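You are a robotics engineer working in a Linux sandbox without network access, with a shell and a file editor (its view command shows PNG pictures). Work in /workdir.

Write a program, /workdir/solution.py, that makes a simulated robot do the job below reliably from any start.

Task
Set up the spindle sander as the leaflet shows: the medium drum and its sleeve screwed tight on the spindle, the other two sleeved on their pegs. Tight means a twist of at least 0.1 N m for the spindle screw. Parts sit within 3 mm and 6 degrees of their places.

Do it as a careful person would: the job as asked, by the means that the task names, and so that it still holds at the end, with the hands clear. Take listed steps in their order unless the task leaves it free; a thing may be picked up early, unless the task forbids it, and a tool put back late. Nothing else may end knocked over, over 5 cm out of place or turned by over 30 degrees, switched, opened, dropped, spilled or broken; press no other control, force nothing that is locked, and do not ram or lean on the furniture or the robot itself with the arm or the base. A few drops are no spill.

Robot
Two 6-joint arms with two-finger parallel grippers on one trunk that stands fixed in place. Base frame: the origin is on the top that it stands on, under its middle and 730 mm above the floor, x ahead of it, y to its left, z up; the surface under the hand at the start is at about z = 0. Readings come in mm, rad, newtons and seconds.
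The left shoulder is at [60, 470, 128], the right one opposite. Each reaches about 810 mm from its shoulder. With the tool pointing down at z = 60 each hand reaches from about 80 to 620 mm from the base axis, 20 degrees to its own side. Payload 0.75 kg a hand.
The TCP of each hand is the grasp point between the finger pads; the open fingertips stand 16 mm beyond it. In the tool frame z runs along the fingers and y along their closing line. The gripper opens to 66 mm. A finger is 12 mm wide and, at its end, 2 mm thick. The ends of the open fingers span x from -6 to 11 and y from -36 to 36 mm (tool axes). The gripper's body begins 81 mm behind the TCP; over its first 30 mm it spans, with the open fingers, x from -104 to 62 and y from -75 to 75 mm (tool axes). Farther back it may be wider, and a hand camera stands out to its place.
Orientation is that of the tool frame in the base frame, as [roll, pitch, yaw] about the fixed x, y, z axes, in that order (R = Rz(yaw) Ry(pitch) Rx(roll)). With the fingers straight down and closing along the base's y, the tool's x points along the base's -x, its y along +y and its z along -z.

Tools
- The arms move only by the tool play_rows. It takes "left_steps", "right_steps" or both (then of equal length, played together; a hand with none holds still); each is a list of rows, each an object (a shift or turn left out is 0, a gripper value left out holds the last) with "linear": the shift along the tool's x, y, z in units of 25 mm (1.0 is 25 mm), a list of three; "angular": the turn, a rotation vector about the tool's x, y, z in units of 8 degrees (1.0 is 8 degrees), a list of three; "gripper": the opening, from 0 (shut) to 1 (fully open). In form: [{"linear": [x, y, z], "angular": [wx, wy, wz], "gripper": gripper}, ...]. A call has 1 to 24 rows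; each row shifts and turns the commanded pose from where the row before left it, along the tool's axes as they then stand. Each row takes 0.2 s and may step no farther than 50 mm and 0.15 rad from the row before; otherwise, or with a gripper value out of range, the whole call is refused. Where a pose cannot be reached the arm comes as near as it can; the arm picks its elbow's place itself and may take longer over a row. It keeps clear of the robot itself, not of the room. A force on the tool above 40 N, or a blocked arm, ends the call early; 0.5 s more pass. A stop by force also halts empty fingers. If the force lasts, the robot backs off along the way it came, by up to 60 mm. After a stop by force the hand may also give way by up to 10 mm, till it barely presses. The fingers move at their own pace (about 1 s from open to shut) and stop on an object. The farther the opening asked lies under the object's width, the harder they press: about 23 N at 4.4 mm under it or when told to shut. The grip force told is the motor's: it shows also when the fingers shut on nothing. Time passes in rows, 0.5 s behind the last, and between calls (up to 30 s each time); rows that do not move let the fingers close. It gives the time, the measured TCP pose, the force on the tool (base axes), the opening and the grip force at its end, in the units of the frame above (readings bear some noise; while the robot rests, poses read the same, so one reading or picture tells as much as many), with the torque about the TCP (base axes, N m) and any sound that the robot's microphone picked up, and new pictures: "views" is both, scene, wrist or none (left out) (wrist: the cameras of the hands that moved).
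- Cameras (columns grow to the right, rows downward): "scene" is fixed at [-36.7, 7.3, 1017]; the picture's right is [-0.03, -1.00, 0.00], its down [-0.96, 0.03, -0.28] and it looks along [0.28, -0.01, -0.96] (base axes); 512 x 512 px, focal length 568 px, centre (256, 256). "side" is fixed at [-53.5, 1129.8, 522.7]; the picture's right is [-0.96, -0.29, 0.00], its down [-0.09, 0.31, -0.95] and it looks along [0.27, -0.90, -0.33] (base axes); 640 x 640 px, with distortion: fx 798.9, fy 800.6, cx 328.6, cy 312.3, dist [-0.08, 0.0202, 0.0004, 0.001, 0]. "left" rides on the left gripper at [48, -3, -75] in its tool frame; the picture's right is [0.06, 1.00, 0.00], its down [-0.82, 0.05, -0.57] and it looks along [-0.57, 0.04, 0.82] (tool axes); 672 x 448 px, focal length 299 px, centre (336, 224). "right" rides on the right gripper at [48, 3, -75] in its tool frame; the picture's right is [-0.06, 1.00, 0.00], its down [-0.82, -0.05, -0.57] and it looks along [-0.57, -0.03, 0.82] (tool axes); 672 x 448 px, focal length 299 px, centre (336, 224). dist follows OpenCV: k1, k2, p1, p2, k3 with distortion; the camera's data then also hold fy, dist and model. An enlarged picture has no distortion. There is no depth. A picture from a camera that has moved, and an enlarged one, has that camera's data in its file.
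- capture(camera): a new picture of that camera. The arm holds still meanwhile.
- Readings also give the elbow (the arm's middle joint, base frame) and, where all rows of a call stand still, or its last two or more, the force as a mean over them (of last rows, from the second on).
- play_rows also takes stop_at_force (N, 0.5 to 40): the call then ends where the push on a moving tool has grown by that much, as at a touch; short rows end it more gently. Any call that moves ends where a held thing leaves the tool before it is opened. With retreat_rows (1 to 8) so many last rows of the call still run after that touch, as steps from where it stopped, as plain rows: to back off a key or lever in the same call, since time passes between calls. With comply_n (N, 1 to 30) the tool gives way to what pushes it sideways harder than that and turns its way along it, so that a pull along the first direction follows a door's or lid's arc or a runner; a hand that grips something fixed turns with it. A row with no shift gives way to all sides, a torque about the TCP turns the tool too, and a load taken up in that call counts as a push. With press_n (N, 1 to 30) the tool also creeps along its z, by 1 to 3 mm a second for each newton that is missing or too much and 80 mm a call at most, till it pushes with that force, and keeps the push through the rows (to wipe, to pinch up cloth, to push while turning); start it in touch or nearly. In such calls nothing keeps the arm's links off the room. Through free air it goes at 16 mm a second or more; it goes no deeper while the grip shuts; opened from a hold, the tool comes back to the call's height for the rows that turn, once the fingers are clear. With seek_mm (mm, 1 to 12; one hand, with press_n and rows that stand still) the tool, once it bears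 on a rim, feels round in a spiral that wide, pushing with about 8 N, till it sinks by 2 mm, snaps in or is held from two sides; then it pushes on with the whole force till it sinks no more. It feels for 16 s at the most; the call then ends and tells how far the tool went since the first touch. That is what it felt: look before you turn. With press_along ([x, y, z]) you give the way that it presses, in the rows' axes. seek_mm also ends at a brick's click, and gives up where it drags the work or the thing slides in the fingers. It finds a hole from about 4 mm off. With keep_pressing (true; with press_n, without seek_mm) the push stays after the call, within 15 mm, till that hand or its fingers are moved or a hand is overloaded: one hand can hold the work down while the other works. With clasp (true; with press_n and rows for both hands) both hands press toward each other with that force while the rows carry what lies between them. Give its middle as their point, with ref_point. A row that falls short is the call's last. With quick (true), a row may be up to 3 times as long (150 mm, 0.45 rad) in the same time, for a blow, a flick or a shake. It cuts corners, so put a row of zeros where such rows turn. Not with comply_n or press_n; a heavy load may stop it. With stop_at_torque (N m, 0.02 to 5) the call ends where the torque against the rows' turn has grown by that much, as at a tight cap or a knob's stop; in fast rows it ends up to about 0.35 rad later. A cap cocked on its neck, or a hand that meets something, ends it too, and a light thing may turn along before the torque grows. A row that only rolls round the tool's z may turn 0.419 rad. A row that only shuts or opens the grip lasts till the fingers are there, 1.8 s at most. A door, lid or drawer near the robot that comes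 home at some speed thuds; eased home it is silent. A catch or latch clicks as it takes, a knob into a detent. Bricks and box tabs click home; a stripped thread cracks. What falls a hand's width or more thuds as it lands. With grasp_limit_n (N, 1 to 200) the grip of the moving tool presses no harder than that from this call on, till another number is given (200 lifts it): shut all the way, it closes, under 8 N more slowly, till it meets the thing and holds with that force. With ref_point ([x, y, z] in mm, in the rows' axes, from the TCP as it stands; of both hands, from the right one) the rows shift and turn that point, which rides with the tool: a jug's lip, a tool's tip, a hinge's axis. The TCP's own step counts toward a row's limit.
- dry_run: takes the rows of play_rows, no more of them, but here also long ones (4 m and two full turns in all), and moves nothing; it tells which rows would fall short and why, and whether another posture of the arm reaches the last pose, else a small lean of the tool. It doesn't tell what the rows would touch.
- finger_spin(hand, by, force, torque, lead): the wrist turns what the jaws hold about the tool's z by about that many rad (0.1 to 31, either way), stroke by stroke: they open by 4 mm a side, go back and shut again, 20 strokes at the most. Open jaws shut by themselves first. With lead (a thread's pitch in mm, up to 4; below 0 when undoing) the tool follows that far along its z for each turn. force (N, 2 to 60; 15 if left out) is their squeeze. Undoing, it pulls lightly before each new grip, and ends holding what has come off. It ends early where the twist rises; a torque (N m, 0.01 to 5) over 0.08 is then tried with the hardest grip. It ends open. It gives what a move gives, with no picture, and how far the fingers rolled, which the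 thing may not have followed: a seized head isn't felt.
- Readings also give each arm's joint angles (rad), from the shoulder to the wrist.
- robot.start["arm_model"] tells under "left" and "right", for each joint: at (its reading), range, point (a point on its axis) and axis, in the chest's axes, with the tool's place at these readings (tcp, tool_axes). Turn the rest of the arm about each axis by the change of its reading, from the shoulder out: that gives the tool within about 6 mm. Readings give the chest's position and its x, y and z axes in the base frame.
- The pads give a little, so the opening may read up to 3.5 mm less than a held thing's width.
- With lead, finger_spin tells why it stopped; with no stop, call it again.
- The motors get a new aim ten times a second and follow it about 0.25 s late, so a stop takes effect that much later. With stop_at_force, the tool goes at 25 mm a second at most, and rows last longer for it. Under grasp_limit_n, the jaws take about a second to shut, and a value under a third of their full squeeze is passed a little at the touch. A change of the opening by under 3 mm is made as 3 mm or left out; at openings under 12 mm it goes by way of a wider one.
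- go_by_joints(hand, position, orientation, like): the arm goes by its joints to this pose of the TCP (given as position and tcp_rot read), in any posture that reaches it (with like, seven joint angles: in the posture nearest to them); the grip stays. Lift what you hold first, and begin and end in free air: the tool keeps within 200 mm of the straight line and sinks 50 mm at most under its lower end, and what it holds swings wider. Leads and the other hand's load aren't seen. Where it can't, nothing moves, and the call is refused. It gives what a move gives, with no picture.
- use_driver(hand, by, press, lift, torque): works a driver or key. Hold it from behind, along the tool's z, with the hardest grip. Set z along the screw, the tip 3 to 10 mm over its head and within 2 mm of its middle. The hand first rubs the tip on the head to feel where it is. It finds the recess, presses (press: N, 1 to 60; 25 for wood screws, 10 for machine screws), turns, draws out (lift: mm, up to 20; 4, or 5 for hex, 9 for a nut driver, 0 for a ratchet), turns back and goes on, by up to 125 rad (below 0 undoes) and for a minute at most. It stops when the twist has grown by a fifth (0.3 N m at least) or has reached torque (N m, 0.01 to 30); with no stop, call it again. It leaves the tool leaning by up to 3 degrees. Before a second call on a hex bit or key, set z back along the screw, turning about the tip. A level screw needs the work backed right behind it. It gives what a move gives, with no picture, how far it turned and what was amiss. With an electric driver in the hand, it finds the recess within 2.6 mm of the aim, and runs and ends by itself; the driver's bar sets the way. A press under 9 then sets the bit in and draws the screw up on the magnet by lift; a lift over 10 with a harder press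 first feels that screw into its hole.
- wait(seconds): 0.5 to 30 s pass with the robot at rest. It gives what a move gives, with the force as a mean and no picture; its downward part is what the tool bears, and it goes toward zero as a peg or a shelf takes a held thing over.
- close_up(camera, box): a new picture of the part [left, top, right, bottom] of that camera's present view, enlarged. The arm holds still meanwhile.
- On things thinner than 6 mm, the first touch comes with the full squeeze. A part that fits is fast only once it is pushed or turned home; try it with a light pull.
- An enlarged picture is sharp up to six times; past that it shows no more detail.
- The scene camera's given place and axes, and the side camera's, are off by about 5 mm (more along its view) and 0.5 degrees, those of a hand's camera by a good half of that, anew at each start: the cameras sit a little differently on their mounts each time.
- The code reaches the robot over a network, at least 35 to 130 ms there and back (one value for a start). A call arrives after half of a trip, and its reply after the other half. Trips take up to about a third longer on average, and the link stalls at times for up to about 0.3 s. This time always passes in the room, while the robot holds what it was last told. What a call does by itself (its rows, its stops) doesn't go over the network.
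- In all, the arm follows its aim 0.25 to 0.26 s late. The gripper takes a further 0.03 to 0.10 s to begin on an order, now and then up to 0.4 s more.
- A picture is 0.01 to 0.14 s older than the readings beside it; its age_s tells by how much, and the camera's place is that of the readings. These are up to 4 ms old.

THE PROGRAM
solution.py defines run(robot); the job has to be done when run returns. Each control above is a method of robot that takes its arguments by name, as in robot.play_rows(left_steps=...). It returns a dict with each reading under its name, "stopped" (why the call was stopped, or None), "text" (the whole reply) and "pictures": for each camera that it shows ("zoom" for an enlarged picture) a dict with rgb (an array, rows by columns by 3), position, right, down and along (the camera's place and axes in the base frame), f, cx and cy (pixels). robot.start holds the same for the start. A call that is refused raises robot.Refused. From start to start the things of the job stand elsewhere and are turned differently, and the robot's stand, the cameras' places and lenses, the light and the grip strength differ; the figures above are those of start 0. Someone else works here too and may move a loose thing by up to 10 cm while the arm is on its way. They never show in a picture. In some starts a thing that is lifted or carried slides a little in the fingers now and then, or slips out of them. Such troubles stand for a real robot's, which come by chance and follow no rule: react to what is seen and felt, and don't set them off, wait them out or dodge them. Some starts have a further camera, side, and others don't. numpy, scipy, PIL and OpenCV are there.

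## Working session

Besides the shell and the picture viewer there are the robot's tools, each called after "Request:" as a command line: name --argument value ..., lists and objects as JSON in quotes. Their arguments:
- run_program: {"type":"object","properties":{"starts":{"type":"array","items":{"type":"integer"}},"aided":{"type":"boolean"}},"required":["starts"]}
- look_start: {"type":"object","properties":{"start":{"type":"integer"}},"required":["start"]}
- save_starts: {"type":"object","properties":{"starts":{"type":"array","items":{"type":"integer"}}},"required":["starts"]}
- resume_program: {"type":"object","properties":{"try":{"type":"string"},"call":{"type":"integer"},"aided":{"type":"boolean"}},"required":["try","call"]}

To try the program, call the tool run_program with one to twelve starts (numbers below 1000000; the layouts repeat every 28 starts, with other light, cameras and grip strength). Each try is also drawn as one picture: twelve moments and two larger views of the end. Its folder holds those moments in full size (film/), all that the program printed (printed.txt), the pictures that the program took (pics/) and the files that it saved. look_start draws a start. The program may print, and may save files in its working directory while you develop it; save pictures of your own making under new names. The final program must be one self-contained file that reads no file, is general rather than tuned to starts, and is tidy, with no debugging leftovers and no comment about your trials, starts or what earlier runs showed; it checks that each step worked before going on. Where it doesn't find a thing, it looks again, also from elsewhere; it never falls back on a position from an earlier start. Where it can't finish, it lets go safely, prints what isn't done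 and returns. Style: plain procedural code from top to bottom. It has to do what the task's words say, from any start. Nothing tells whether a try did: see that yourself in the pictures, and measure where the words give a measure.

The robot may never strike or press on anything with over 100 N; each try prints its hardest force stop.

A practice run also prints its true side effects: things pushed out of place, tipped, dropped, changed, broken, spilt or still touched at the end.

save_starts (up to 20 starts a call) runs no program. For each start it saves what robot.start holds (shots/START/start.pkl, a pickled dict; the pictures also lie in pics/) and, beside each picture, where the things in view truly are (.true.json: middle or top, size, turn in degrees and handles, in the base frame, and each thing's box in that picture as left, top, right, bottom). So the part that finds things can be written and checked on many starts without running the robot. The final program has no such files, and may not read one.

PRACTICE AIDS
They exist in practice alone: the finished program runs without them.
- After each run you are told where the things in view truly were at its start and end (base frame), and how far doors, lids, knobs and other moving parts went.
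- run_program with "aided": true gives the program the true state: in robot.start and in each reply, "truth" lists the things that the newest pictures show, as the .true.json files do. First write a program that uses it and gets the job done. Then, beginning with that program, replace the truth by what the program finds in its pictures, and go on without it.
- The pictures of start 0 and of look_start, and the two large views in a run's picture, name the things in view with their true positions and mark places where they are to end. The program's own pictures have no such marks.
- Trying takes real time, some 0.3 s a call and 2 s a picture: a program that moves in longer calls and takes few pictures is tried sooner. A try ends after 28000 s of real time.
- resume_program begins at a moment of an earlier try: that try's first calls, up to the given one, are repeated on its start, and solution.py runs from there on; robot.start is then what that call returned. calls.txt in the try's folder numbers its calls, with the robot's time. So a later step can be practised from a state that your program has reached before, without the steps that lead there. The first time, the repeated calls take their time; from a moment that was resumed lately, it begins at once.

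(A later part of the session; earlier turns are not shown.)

```bash
cd /workdir && sed -n 1,520p solution.py
```

```text
"""Sets up the spindle sander as its leaflet shows.

The scene camera maps the bench. Each arm is then calibrated against the sander, and every part is
picked and fitted by matching its known outline in the hand's camera. Lengths are in mm and angles in
rad. A pose is a 4 x 4 matrix in the base frame. A part's origin is the middle of its lower end, with z
along its axis. The sander's origin is where the spindle meets the table's top, with x toward the pegs.
"""
from itertools import product
from types import SimpleNamespace as Record

import cv2
import numpy as np
from scipy.optimize import least_squares
from scipy.spatial.transform import Rotation

UP = np.array([0.0, 0.0, 1.0])
DEG = np.pi / 180
UPRIGHT = np.cos(2.5 * DEG)

# The arms.
HANDS = ('left', 'right')
SIDE = {'left': 1, 'right': -1}
SHOULDER = {'left': np.array([60.0, 470.0, 128.0]), 'right': np.array([60.0, -470.0, 128.0])}
UPPER_ARM, FOREARM, HAND_LENGTH, ELBOW_BEND = 305.94, 300.0, 199.7, 0.1974
JOINT_LOW = np.array([-1.6, -1.2, 0.42, -2.6, 0.3, -2.95])
JOINT_HIGH = np.array([2.2, 1.15, 2.8, 2.6, 2.12, 2.95])
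JOINT_SWEEP = np.array([500, 500, 400, 250, 250, 250])
RUN_UP = np.array([0.017, -0.03, -0.03, -0.024, 0.02, 0.02])
FULL_OPENING, PAD_GIVE = 66.0, 0.4
FINGER_TIP = np.array([3.0, 0.0, 16.2])
PARKED = np.array([170.0, 0.0, 200.0])
OFFSET_DOUBT = np.array([0.015, 0.02, 0.03, 0.04, 0.04, 0.04])
MOUNT_DOUBT = np.array([0.004, 0.006, 0.004])
SANDER_DOUBT = np.array([10, 10, 10, 0.04, 0.04, 0.03])

# The hand's shape. A finger's sections: way back from its end, its span in x and its faces beyond the opening.
FINGER_SECTIONS = ((0, -2, 8, 0, 2), (12, -6, 10, 1, 8), (25, -11, 13, 2, 14), (40, -16, 16, 4, 21),
                   (58, -20, 20, 4, 29), (78, -24, 24, 4, 36))
HAND_BLOCKS = (((-24, -75, -111), (24, 75, -81), (3, 7, 2)), ((32, -20, -100), (66, 20, -66), (3, 3, 2)),
               ((-110, -25, -135), (-45, 25, -96), (4, 3, 2)), ((-40, -40, -175), (40, 40, -125), (3, 3, 2)))
LINK_RADIUS, POLE_RADIUS, POLE_TOP, FOOT_RADIUS, FOOT_TOP = 50.0, 45.0, 900.0, 110.0, 40.0
TURRET_RADIUS, TURRET_TOP = 80.0, 300.0
FINGER_END_POINTS, SURFACES = 16, 4
AWKWARD, REST_NEAR = 9.0, np.array([280.0, 0.0, 0.0])
HEADINGS = np.arange(0, 360, 15) * DEG
ROUGH_LEANS = np.array([-30, -20, -12, -6, 0, 6, 12, 20, 30, 45]) * DEG

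# The sander.
TABLE_HALF, TABLE_UNDER = (85.0, 80.0), -7.2
HOLE_RADIUS, HOLE_FLOOR = 31.0, -8.0
SPINDLE_RADIUS, SPINDLE_TOP, DRUM_TOP = 6.35, 70.5, 67.0
PLATE_TOP, PLATE_END, PLATE_HALF, PAD_TOP, SANDER_FOOT = -55.0, 180.5, 70.0, -53.8, -69.5
LARGE_PEG, SMALL_PEG, PEG_TOP = (137.6, 32.05), (137.6, -45.3), -5.0
LARGE_PAD, SMALL_PAD, SANDER_WEIGHT = 30.2, 17.15, (20.0, 0.0, -50.0)

# The bench and the board that the things stand on.
BENCH_MIDDLE, BENCH_HALF, WORK_HALF, TILE = np.array([350.0, 0.0, 0.0]), (375, 600), (310, 540), 300
BOARD_HALF, BOARD_TOP, SANDER_LEVEL = (160.0, 400.0), 12.0, 82.0
STANDS, STAND_RADIUS = {'washer': (35, 190, 8), 'throat ring': (29, 275, 10), 'screw': (-35, 185, 14)}, 12
TOOL_BLOCK, BLOCK_HALF, BLOCK_TOP, DRIVER_HALF = (100, -340, 0), (35, 52.5), 70, (25, 27)
RIGHT_WALL, BACK_WALL = -612, 380
LEAFLET_FOOT, LEAFLET_LEAN, LEAFLET_HALF, LEAFLET_HEIGHT = 202, 27 * DEG, 210, 297

# Where the hands look for a lost part, in the sander's frame and in the board's.
BESIDE_SANDER = ((0, 125), (0, -125), (-130, 0), (150, 0))
ROUND_BOARD = ((130, 330), (-120, 460), (-230, 220), (150, 0), (-230, -220), (-120, -460), (170, -330))

# Brightness, redness and yellowness of each material against the bench: the usual values and their spread.
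TINT = np.float32([[1 / 3, 1, 0], [1 / 3, -1, 1], [1 / 3, 0, -1]])
COLOURS = {'black': ((-1.0, -0.19, -0.3), (0.6, 0.1, 0.12)), 'steel': ((0.1, -0.17, -0.27), (0.8, 0.09, 0.1)),
           'red': ((-0.9, 0.68, -0.05), (1.0, 0.2, 0.2)), 'yellow': ((0.0, 0.03, 1.1), (0.7, 0.15, 0.35)),
           'brass': ((0.1, 0.0, 0.52), (0.8, 0.16, 0.2)), 'brown': ((-0.7, 0.13, 0.28), (0.7, 0.09, 0.11)),
           'blue': ((-0.8, -0.55, -0.8), (1.0, 0.18, 0.25))}
COLOUR_NOISE = 0.02

# The leeway that a part's pose has while it is matched to a picture, by how it rests.
UPRIGHT_DOUBT = [5, 5, 1, 0.002, 0.002, 0.002]
LYING_DOUBT = [1, 5, 5, 0.1, 0.02, 0.002]
LEANING_DOUBT = [3, 3, 3, 0.15, 0.15, 0.002]
FLAT_DOUBT, PROPPED_DOUBT = [3, 6, 6, 0.08, 0.03, 0.02], [6, 6, 6, 0.08, 0.08, 0.15]

# The parts, in the leaflet's order. r, bore and h: radii and height. rim and mouth: their chamfers. The tool's
# point pad grips the axis at the height grip. On the sander a part enters at the level entry and rests at
# seat, while the fingers stay above the level stop.
TALL = dict(pad=(3, 0, 8), grip=57.5, stop=PAD_TOP)
DRUM = dict(TALL, bore=6.9, h=70.0, rim=2.0, mouth=1.0, colour='black', squeeze=14)
SLEEVE = dict(TALL, h=69.0, rim=0.3, mouth=0.4, squeeze=8)
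FLAT = dict(pad=FINGER_TIP, rim=0.85, mouth=0.95, squeeze=200)
PARTS = {
    'washer': Record(**FLAT, r=21.5, bore=6.85, h=5.0, colour='steel', grip=-0.5,
                     seat=(0, 0, HOLE_FLOOR), entry=SPINDLE_TOP, stop=-5.0),
    'medium drum': Record(**DRUM, r=19.05, seat=(0, 0, HOLE_FLOOR + 5), entry=SPINDLE_TOP),
    'medium sleeve': Record(**SLEEVE, r=21.5, bore=19.6, colour='red', seat=(0, 0, HOLE_FLOOR + 5), entry=DRUM_TOP),
    'throat ring': Record(**FLAT, r=30.0, bore=23.0, h=8.0, colour='yellow', grip=2.5,
                          seat=(0, 0, HOLE_FLOOR), entry=DRUM_TOP, stop=0.0),
    'clamp disc': Record(**FLAT, r=17.0, bore=3.45, h=9.0, colour='brass', grip=2.5,
                         seat=(0, 0, DRUM_TOP), entry=SPINDLE_TOP, stop=DRUM_TOP),
    'screw': Record(pad=(4, 0, 13), r=5.5, bore=0.0, h=24.0, rim=0.7, mouth=0.0, colour='steel', grip=21.4, squeeze=200,
                    seat=(0, 0, DRUM_TOP + 9 - 20), entry=DRUM_TOP + 9, stop=DRUM_TOP + 15),
    'large drum': Record(**DRUM, r=25.4, seat=(*LARGE_PEG, PAD_TOP), entry=PEG_TOP),
    'small drum': Record(**DRUM, r=12.7, seat=(*SMALL_PEG, PAD_TOP), entry=PEG_TOP),
    'large sleeve': Record(**SLEEVE, r=27.85, bore=25.95, colour='brown', seat=(*LARGE_PEG, PAD_TOP),
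                           entry=PAD_TOP + 70),
    'small sleeve': Record(**SLEEVE, r=15.15, bore=13.25, colour='blue', seat=(*SMALL_PEG, PAD_TOP),
                           entry=PAD_TOP + 70),
}

# The electric screwdriver. Its origin is the bit's tip, and its black patches face along x. It runs when pressed.
DRIVER = Record(pad=(3, 0, 3), grip=178.0, r=21.0, h=220.0, squeeze=200)
THINGS = {**PARTS, 'driver': DRIVER}
HANDLE_LOW, HANDLE_ROUND, PATCH_HALF, PATCH_LOW, PATCH_TOP = 113.3, 6.3, 13.0, 127.7, 192.3
NOSE_RADIUS, NOSE_LOW, SHAFT_RADIUS, BIT_RADIUS, BIT_TOP, POINT_TOP = 14.0, 94.7, 3.3, 3.0, 24.0, 5.0
SOCKET_RADIUS, SOCKET_DEPTH = 4.9, 64.0
DRIVER_HAND, DRIVER_LEAN, DRIVER_BALANCE, DRIVER_PRESS = 'right', -76 * DEG, 163.0, 10
DRIVER_OPENING, SHAFT_OPENING, DRIVER_REST_NEAR = 54, 30, np.array([340.0, -150.0, 0.0])
METALS = ('steel', 'brass')
SHANK_RADIUS, SHANK_LENGTH, HEAD_FACE, HEAD_RECESS, DISC_RECESS = 2.9, 20.0, 4.42, 2.88, 4.25
SCREW_TILT, SCREW_LOOSE, SEATED = 81.5 * DEG, 6.0, 3.0


# ---------------------------------------------------------------- poses and kinematics

def turn(vector):
    return cv2.Rodrigues(np.asarray(vector, float))[0]


def turn_vector(matrix):
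    return Rotation.from_matrix(matrix).as_rotvec()


def frame(axes=np.eye(3), origin=(0, 0, 0)):
    pose = np.eye(4)
    pose[:3, :3], pose[:3, 3] = axes, origin
    return pose


def invert(pose):
    return frame(pose[:3, :3].T, -pose[:3, :3].T @ pose[:3, 3])


def nudge(step):
    """The pose of a small shift and turn, given as six numbers."""
    return frame(turn(step[3:6]), step[:3])


def shifted(pose, shift):
    return frame(pose[:3, :3], pose[:3, 3] + shift)


def carry(pose, points):
    return np.asarray(points, float) @ pose[:3, :3].T + pose[:3, 3]


def unit(vector):
    return vector / (np.linalg.norm(vector, axis=-1, keepdims=True) + 1e-12)


def angle_between(a, b):
    return np.arccos(np.clip(unit(a) @ unit(b), -1, 1))


def swing(a, b):
    """The shortest turn that takes direction a to direction b."""
    return turn(unit(np.cross(a, b) + [1e-9, 0, 0]) * angle_between(a, b))


def about_z(angle):
    c, s = np.cos(angle), np.sin(angle)
    return np.array([[c, -s, 0], [s, c, 0], [0, 0, 1]])


def about_y(angle):
    c, s = np.cos(angle), np.sin(angle)
    return np.array([[c, 0, s], [0, 1, 0], [-s, 0, c]])


def pointing_down(heading, lean=0.0):
    """Tool axes with the camera looking toward the heading and the fingers leaning the same way."""
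    return about_z(heading) @ about_y(np.pi - lean)


def elbow_of(hand, q):
    return SHOULDER[hand] + about_z(-SIDE[hand] * q[0]) @ about_y(q[1] + ELBOW_BEND) @ (UPPER_ARM * UP)


def tool_of(hand, q):
    s = -SIDE[hand]
    forearm = about_z(s * q[0]) @ about_y(q[1] + q[2])
    axes = forearm @ about_z(s * q[3]) @ about_y(q[4]) @ about_z(s * q[5])
    return frame(axes, elbow_of(hand, q) + FOREARM * forearm[:, 2] + HAND_LENGTH * axes[:, 2])


def joints_of(hand, tool):
    """Joint angles for a tool pose, elbow up; the arm is stretched toward a pose that is too far."""
    s = -SIDE[hand]
    wrist = tool[:3, 3] - HAND_LENGTH * tool[:3, 2] - SHOULDER[hand]
    span = np.clip(np.linalg.norm(wrist), 50, UPPER_ARM + FOREARM - 1e-6)
    heading = np.arctan2(wrist[1], wrist[0])
    upper = np.arctan2(np.hypot(wrist[0], wrist[1]), wrist[2]) - np.arccos(
        (UPPER_ARM ** 2 + span ** 2 - FOREARM ** 2) / (2 * UPPER_ARM * span))
    bend = np.arccos((span ** 2 - UPPER_ARM ** 2 - FOREARM ** 2) / (2 * UPPER_ARM * FOREARM))
    m = (about_z(heading) @ about_y(upper + bend)).T @ tool[:3, :3]
    return np.array([s * heading, upper - ELBOW_BEND, bend + ELBOW_BEND, s * np.arctan2(m[1, 2], m[0, 2]),
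                     np.arccos(np.clip(m[2, 2], -1, 1)), s * np.arctan2(m[2, 1], -m[2, 0])])


def wrist_reach(q):
    """How far the wrist is from the shoulder's upright axis, near which the arm cannot follow a straight way."""
    return UPPER_ARM * np.sin(q[1] + ELBOW_BEND) + FOREARM * np.sin(q[1] + q[2])


def joint_room(q):
    """How far the joint nearest to its limit is from it."""
    return min((q - JOINT_LOW).min(), (JOINT_HIGH - q).min())


def heading_from(hand, point):
    return np.arctan2(point[1] - SHOULDER[hand][1], point[0] - SHOULDER[hand][0])


# ---------------------------------------------------------------- outlines: rows of point and tangent

def line_edges(a, b, count):
    a, b = np.array(a, float), np.array(b, float)
    steps = (np.arange(count)[:, None] + 0.5) / count
    return np.c_[a + steps * (b - a), np.tile(unit(b - a), (count, 1))]


def circle_edges(centre, radius, count):
    angles = (np.arange(count) + 0.5) * 2 * np.pi / count
    c, s = np.cos(angles), np.sin(angles)
    return np.c_[centre + radius * np.c_[c, s, 0 * c], -s, c, 0 * c]


def flank_edges(centre, radius, low, high, eye, count):
    """The two straight sides of an upright cylinder as they show from the eye."""
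    dx, dy = eye[0] - centre[0], eye[1] - centre[1]
    if np.hypot(dx, dy) < radius + 1:
        return np.zeros((0, 6))
    angles = np.arctan2(dy, dx) + np.array([-1, 1]) * np.arccos(radius / np.hypot(dx, dy))
    feet = np.array(centre[:2]) + radius * np.c_[np.cos(angles), np.sin(angles)]
    return np.vstack([line_edges([*foot, low], [*foot, high], count) for foot in feet])


def behind_cylinder(points, eye, radius, low, high):
    """Which points an upright cylinder about the z axis hides from the eye."""
    ray = eye - points
    rise = np.where(np.abs(ray[:, 2]) < 1e-6, 1e-6, ray[:, 2])
    ends = np.sort(np.c_[low - points[:, 2], high - points[:, 2]] / rise[:, None], axis=1)
    first, last = np.maximum(ends[:, 0], 0), np.minimum(ends[:, 1], 1)
    nearest = -(points[:, :2] * ray[:, :2]).sum(1) / ((ray[:, :2] ** 2).sum(1) + 1e-9)
    closest = points[:, :2] + np.clip(nearest, first, last)[:, None] * ray[:, :2]
    return (first < last) & (np.linalg.norm(closest, axis=1) < radius)


def rim_edges(profile, eye, count):
    """Where the circles of a turned profile, given as (radius, z) corners, are outline from the eye."""
    profile = np.array(profile, float)
    faces = np.diff(profile, axis=0)
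    found = []
    for (radius, z), before, after in zip(profile[1:-1], faces[:-1], faces[1:]):
        edges = circle_edges([0, 0, z], radius, count)
        ray = eye - edges[:, :3]
        outward = (ray[:, :2] * edges[:, :2]).sum(1) / radius
        facing = [face[1] * outward - face[0] * ray[:, 2] for face in (before, after)]
        found.append(edges[facing[0] * facing[1] < 0])
    return np.vstack(found)


def screw_edges(eye, shank=True):
    part = PARTS['screw']
    head = np.vstack([rim_edges([(0, SHANK_LENGTH), (part.r, SHANK_LENGTH), (part.r, part.h - 1.3),
                                 (HEAD_FACE, part.h), (0, part.h)], eye, 28),
                      flank_edges((0, 0), part.r, SHANK_LENGTH, part.h - 1.3, eye, 2)])
    if eye[2] > part.h + 0.25 * np.hypot(*eye[:2]):
        face = circle_edges([0, 0, part.h], HEAD_FACE, 22)
        head = np.vstack([head, face[face[:, :2] @ eye[:2] > 0], circle_edges([0, 0, part.h], HEAD_RECESS, 16)])
    if not shank:
        return head
    shank = np.vstack([rim_edges([(0, 0), (SHANK_RADIUS - part.rim, 0), (SHANK_RADIUS, part.rim),
                                  (SHANK_RADIUS, SHANK_LENGTH)], eye, 24),
                       flank_edges((0, 0), SHANK_RADIUS, 1, SHANK_LENGTH - 0.5, eye, 16)])
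    return np.vstack([shank[~behind_cylinder(shank[:, :3], eye, part.r + 0.2, SHANK_LENGTH, part.h)],
                      head[~behind_cylinder(head[:, :3], eye, SHANK_RADIUS + 0.2, 0, SHANK_LENGTH)]])


def part_edges(name, eye):
    """A part's outline and the mouth of its bore as they show from the eye, in the part's frame."""
    if name == 'screw':
        return screw_edges(eye)
    p = PARTS[name]
    edges = [rim_edges([(0, 0), (p.r - p.rim, 0), (p.r, p.rim), (p.r, p.h - p.rim), (p.r - p.rim, p.h), (0, p.h)],
                       eye, 56),
             flank_edges((0, 0), p.r, p.rim, p.h - p.rim, eye, max(1, int(p.h / 4)))]
    if not -5 < eye[2] < p.h + 5:
        near, far = (p.h - p.mouth, p.mouth) if eye[2] > 0 else (p.mouth, p.h - p.mouth)
        far = DISC_RECESS if name == 'clamp disc' else far
        bore = circle_edges([0, 0, far], p.bore, int(20 + p.bore))
        through = bore[:, :2] + (eye[:2] - bore[:, :2]) * (near - far) / (eye[2] - far)
        edges += [circle_edges([0, 0, near], p.bore, int(12 + p.bore)),
                  bore[np.linalg.norm(through, axis=1) < p.bore - 0.5]]
    if p.colour in METALS:
        level = p.h if eye[2] > 0 else 0
        face = circle_edges([0, 0, level], p.r - p.rim, 56)
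        if name == 'washer' or np.hypot(*eye[:2]) > 0.22 * abs(eye[2]):
            face = face[face[:, :2] @ eye[:2] > p.r ** 2]
        edges += [face, circle_edges([0, 0, level], p.bore + p.mouth, 16)]
    return np.vstack(edges)


def behind_handle(points, eye):
    """Which points the driver's handle hides from an eye that faces its patch."""
    flat = DRIVER.r - HANDLE_ROUND
    return np.any([behind_cylinder(points - axis, eye - axis, HANDLE_ROUND + 0.3, HANDLE_LOW + 5, DRIVER.h)
                   for axis in np.linspace([flat, -flat, 0], [flat, flat, 0], 7)], axis=0)


def driver_edges(eye, lowest=0, patched=True):
    """The driver's outline above a level, as it shows from an eye on its x side, which may bear a patch."""
    flat, low, high = DRIVER.r - HANDLE_ROUND, HANDLE_LOW + HANDLE_ROUND, DRIVER.h - HANDLE_ROUND
    sides = np.vstack([flank_edges((x, y), HANDLE_ROUND, low, high, eye, 20)
                       for x in (-flat, flat) for y in (-flat, flat)])
    bearing = (sides[:, 1] - eye[1]) / (eye[0] - sides[:, 0])
    edges = [sides[(bearing > bearing.max() - 1e-9) | (bearing < bearing.min() + 1e-9)]]
    for z, outward in ((low, -1), (high, 1)):
        corner = np.array([flat if outward * (eye[2] - z) < HANDLE_ROUND else -flat, 0, z])
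        ray = unit((eye - corner) * [1, 0, 1])
        end = corner + outward * HANDLE_ROUND * np.array([-ray[2], 0, ray[0]])
        edges.append(line_edges(end - [0, flat, 0], end + [0, flat, 0], 14))
    if patched:
        patch = [(DRIVER.r + 0.3, side * PATCH_HALF, z)
                 for side, z in ((-1, PATCH_LOW), (1, PATCH_LOW), (1, PATCH_TOP), (-1, PATCH_TOP))]
        edges += [line_edges(a, b, 14) for a, b in zip(patch, np.roll(patch, 1, 0))]
    rims = np.vstack([circle_edges([0, 0, NOSE_LOW], NOSE_RADIUS, 40), circle_edges([0, 0, POINT_TOP], BIT_RADIUS, 20)])
    shaft = np.vstack([flank_edges((0, 0), SHAFT_RADIUS, BIT_TOP, NOSE_LOW, eye, 24),
                       flank_edges((0, 0), BIT_RADIUS, POINT_TOP + 2, BIT_TOP, eye, 6)])
    shaft = shaft[~behind_cylinder(shaft[:, :3], eye, NOSE_RADIUS + 0.5, NOSE_LOW, low)]
    below = np.vstack([rims[rims[:, 0] > 0], shaft])
    return np.vstack([*edges, below[(below[:, 2] > lowest) & ~behind_handle(below[:, :3], eye)]])


def handle_outline(lowest, patched):
    """The driver's outline about the place where it is gripped."""
    middle = DRIVER.grip * UP
    return lambda eye: driver_edges(eye + middle, lowest, patched) - np.r_[middle, 0, 0, 0]


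def table_levels(slant):
    """The levels at which a side of the table shows an edge when seen at that slant from outside."""
    return [0, TABLE_UNDER] if slant > 0.25 else [0]


def past_table(edges, eye):
    """Those of the sander's edges that its table does not hide from the eye."""
    through = edges[:, :2] + (eye[:2] - edges[:, :2]) * (HOLE_FLOOR / 2 - edges[:, 2:3]) / (eye[2] - edges[:, 2:3])
    return edges[(edges[:, 2] > HOLE_FLOOR / 2) | (np.abs(through) > np.add(TABLE_HALF, 4)).any(1)]


def sander_edges(eye, fitted=(), held=''):
    """The sander's sharp edges that show from the eye with the fitted parts on it, and a held sleeve's drum."""
    a, b = TABLE_HALF
    edges = []
    for s in (-1, 1):
        edges += [line_edges([s * a, -b, z], [s * a, b, z], 24) for z in table_levels((s * eye[0] - a) / eye[2])]
        edges += [line_edges([-a, s * b, z], [a, s * b, z], 24) for z in table_levels((s * eye[1] - b) / eye[2])]
    hole = circle_edges([0, 0, 0], HOLE_RADIUS, 44)
    edges.append(hole[((eye[:2] - hole[:, :2]) * hole[:, :2]).sum(1) > -HOLE_RADIUS * 35])
    if 'medium drum' not in fitted:
        edges.append(circle_edges([0, 0, SPINDLE_TOP - 0.5], 3.15, 14))
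    low = [circle_edges([*LARGE_PEG, PAD_TOP], LARGE_PAD, 36), circle_edges([*SMALL_PEG, PAD_TOP], SMALL_PAD, 26)]
    if eye[0] < PLATE_END:
        low.append(line_edges([PLATE_END, -62, PLATE_TOP - 1.5], [PLATE_END, 62, PLATE_TOP - 1.5], 14))
    for s in (-1, 1):
        if s * eye[1] < PLATE_HALF:
            low.append(line_edges([90, s * PLATE_HALF, PLATE_TOP - 1.5], [172, s * PLATE_HALF, PLATE_TOP - 1.5], 9))
    edges = np.vstack(edges + [past_table(np.vstack(low), eye)])
    posts = [((0, 0), SPINDLE_RADIUS, HOLE_FLOOR, SPINDLE_TOP - 3), (LARGE_PEG, SPINDLE_RADIUS, PLATE_TOP, PEG_TOP),
             (SMALL_PEG, SPINDLE_RADIUS, PLATE_TOP, PEG_TOP)]
    posts += [(p.seat[:2], p.r, p.seat[2], p.seat[2] + p.h) for p in map(PARTS.get, fitted) if p.h > 30]
    for (x, y), radius, bottom, top in posts:
        edges = edges[~behind_cylinder(edges[:, :3] - [x, y, 0], eye - [x, y, 0], radius + 1, bottom, top)]
    if held.endswith('sleeve'):
        drum, seat = held.replace('sleeve', 'drum'), PARTS[held].seat
        edges = np.vstack([edges, past_table(part_edges(drum, eye - seat) + [*seat, 0, 0, 0], eye)])
    return edges


def rectangle_edges(centre, half, spacing):
    corners = np.add(centre, np.array([[-1, -1, 0], [1, -1, 0], [1, 1, 0], [-1, 1, 0]]) * [*half, 0])
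    return np.vstack([line_edges(a, b, int(np.linalg.norm(b - a) / spacing))
                      for a, b in zip(corners, np.roll(corners, 1, 0))])


def board_edges(eye):
    """The borders of the board and of the tool block's top, which are the same from any eye above."""
    return np.vstack([rectangle_edges([0, 0, 0], BOARD_HALF, 14),
                      rectangle_edges(TOOL_BLOCK + BLOCK_TOP * UP, BLOCK_HALF, 14)])


def leaflet_edges(eye):
    """The lower part of the leaflet's border, about the middle of its foot."""
    left, right, upward = [0, LEAFLET_HALF, 0], [0, -LEAFLET_HALF, 0], about_y(LEAFLET_LEAN) @ (120 * UP)
    return np.vstack([line_edges(left, right, 40), *(line_edges(end, end + upward, 20) for end in (left, right))])


def finger_corners(opening, side):
    """The line that bounds a finger in its hand's camera: outer edge, tip and inner edge, in tool axes."""
    y = opening / 2 + np.array([15.9, 1.1, 0, 0, 3.5])
    return np.c_[[13.6, 8, 8, -2, -14.4], side * y, [-13.6, 16.4, 16.4, 16.2, -18.8]]


def finger_edges(opening):
    corners = [finger_corners(opening, side) for side in (-1, 1)]
    return np.vstack([line_edges(c[i], c[i + 1], count) for c in corners for i, count in ((0, 14), (2, 8), (3, 14))])


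# ---------------------------------------------------------------- matching outlines to pictures

def project(pic, points):
    """Pixels of points given in the camera's frame."""
    return points[..., :2] / np.maximum(points[..., 2:], 1e-3) * pic.f + pic.centre


def project_edges(pic, pose, edges):
    """Pixels and unit tangents of a thing's edges, for its pose in the camera's frame."""
    pixels = project(pic, carry(pose, edges[:, :3]))
    return pixels, unit(project(pic, carry(pose, edges[:, :3] + 0.1 * edges[:, 3:])) - pixels)


def in_sight(pic, points, held=True):
    """Which points, in the camera's frame, lie in the picture and behind neither fingers nor held part."""
    pixels = np.round(np.clip(project(pic, points), -1e4, 1e4)).astype(int)
    rows, columns = pic.free.shape
    seen = (points[:, 2] > 20) & (pixels >= 0).all(1) & (pixels < [columns, rows]).all(1)
    seen[seen] = pic.free[pixels[seen, 1], pixels[seen, 0]]
    if held and pic.held is not None:
        part, back = THINGS[pic.held[0]], invert(pic.held[1])
        points, eye = carry(back, points), back[:3, 3]
        seen &= ~behind_cylinder(points, eye, SHAFT_RADIUS + 0.5 if part is DRIVER else part.r + 1.5, -1, part.h + 1)
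        if part is DRIVER:
            seen &= ~behind_handle(points, eye)
    return seen


def visible_edges(pic, pose, outline, held=True):
    edges = outline(invert(pose)[:3, 3])
    return edges[in_sight(pic, carry(pose, edges[:, :3]), held)]


def sample(image, pixels):
    return cv2.remap(image, pixels.astype(np.float32), None, cv2.INTER_LINEAR, borderMode=cv2.BORDER_REPLICATE)


def search_across(pic, pixels, tangents, reach):
    """For each pixel the normal, the way along it to the clearest colour step, and that step's size."""
    normals = tangents[:, ::-1] * [1, -1]
    offsets = np.arange(-reach - 1.5, reach + 1.6, 0.5)
    grid = pixels[:, None] + offsets[None, :, None] * normals[:, None]
    profile = sum(sample(pic.image, grid + k * tangents[:, None]) for k in (-1.2, 0, 1.2)) / 3
    step = np.linalg.norm(profile[:, 4:] - profile[:, :-4], axis=2)
    before, here, after = step[:, :-2], step[:, 1:-1], step[:, 2:]
    offsets = offsets[3:-3]
    peaks = here * (here >= before) * (here >= after)
    best = np.argmax(np.sqrt(peaks) * np.exp(-0.5 * (offsets / reach) ** 2), axis=1)
    a, b, c, size = (values[np.arange(len(best)), best] for values in (before, here, after, peaks))
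    return normals, offsets[best] + 0.25 * np.clip((a - c) / np.minimum(a - 2 * b + c, -1e-6), -1, 1), size


def fit_outline(pic, pose, outline, doubt, reaches=(6, 4, 3, 2), held=True):
    """Refines a pose in the camera's frame. doubt gives the leeway of its six numbers, in its own axes.

    Returns the pose, the share of the visible outline that lies on an edge, and how many points do.
    """
    start, share, count = pose, 0.0, 0
    stiffness = np.diag(1 / np.square(doubt))
    for reach in reaches:
        edges = visible_edges(pic, pose, outline, held)
        if len(edges) < 12:
            return pose, 0.0, 0
        pixels, tangents = project_edges(pic, pose, edges)
        normals, offsets, size = search_across(pic, pixels, tangents, reach)
        goal = (pixels * normals).sum(1) + offsets
        trust = np.clip((size - 3) / 12, 0, 1)
        for width in (reach / 2, reach / 3, reach / 4, reach / 4):
            points = carry(pose, edges[:, :3])
            miss = (project(pic, points) * normals).sum(1) - goal
            depth = points[:, 2:]
            slope = np.c_[normals, -(points[:, :2] * normals).sum(1) / depth[:, 0]] * pic.f / depth @ pose[:3, :3]
            jacobian = np.c_[slope, np.cross(edges[:, :3], slope)]
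            weight = trust / (1 + (miss / width) ** 2) ** 2
            strayed = invert(start) @ pose
            pull = stiffness @ np.r_[strayed[:3, 3], turn_vector(strayed[:3, :3])]
            pose = pose @ nudge(-np.linalg.solve(jacobian.T @ (weight[:, None] * jacobian) + stiffness,
                                                 jacobian.T @ (weight * miss) + pull))
        count = int(((np.abs(miss) < 1.0) & (size > 5)).sum())
        share = count / len(edges)
    return pose, share, count


def edge_maps(pic):
    """For eight directions, how clearly the picture shows an edge that runs that way."""
    if pic.maps is None:
        image = cv2.GaussianBlur(pic.image, (0, 0), 1.2)
        across, down = cv2.Sobel(image, -1, 1, 0) / 8, cv2.Sobel(image, -1, 0, 1) / 8
        xx, xy, yy = (across * across).sum(2), (across * down).sum(2), (down * down).sum(2)
        slopes = [np.sqrt(np.maximum(s * s * xx - 2 * s * c * xy + c * c * yy, 0))
                  for c, s in zip(np.cos(np.arange(8) * np.pi / 8), np.sin(np.arange(8) * np.pi / 8))]
        maps = np.array([np.clip(slopes[i] - slopes[(i + 4) % 8] - 0.5, 0, None) for i in range(8)], np.float32)
        pic.maps = np.pad(maps / (maps + 3) * pic.free, ((0, 0), (1, 1), (1, 1)))
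    return pic.maps


def ways_of(tangents):
    """Which of the eight directions each tangent runs in."""
    return np.round(np.arctan2(tangents[:, 1], tangents[:, 0]) / np.pi * 8).astype(int) % 8


def edge_support(pic, pixels, tangents, shifts):
    """The mean edge clarity under the pixels for each of the shifts."""
    maps = edge_maps(pic)
```

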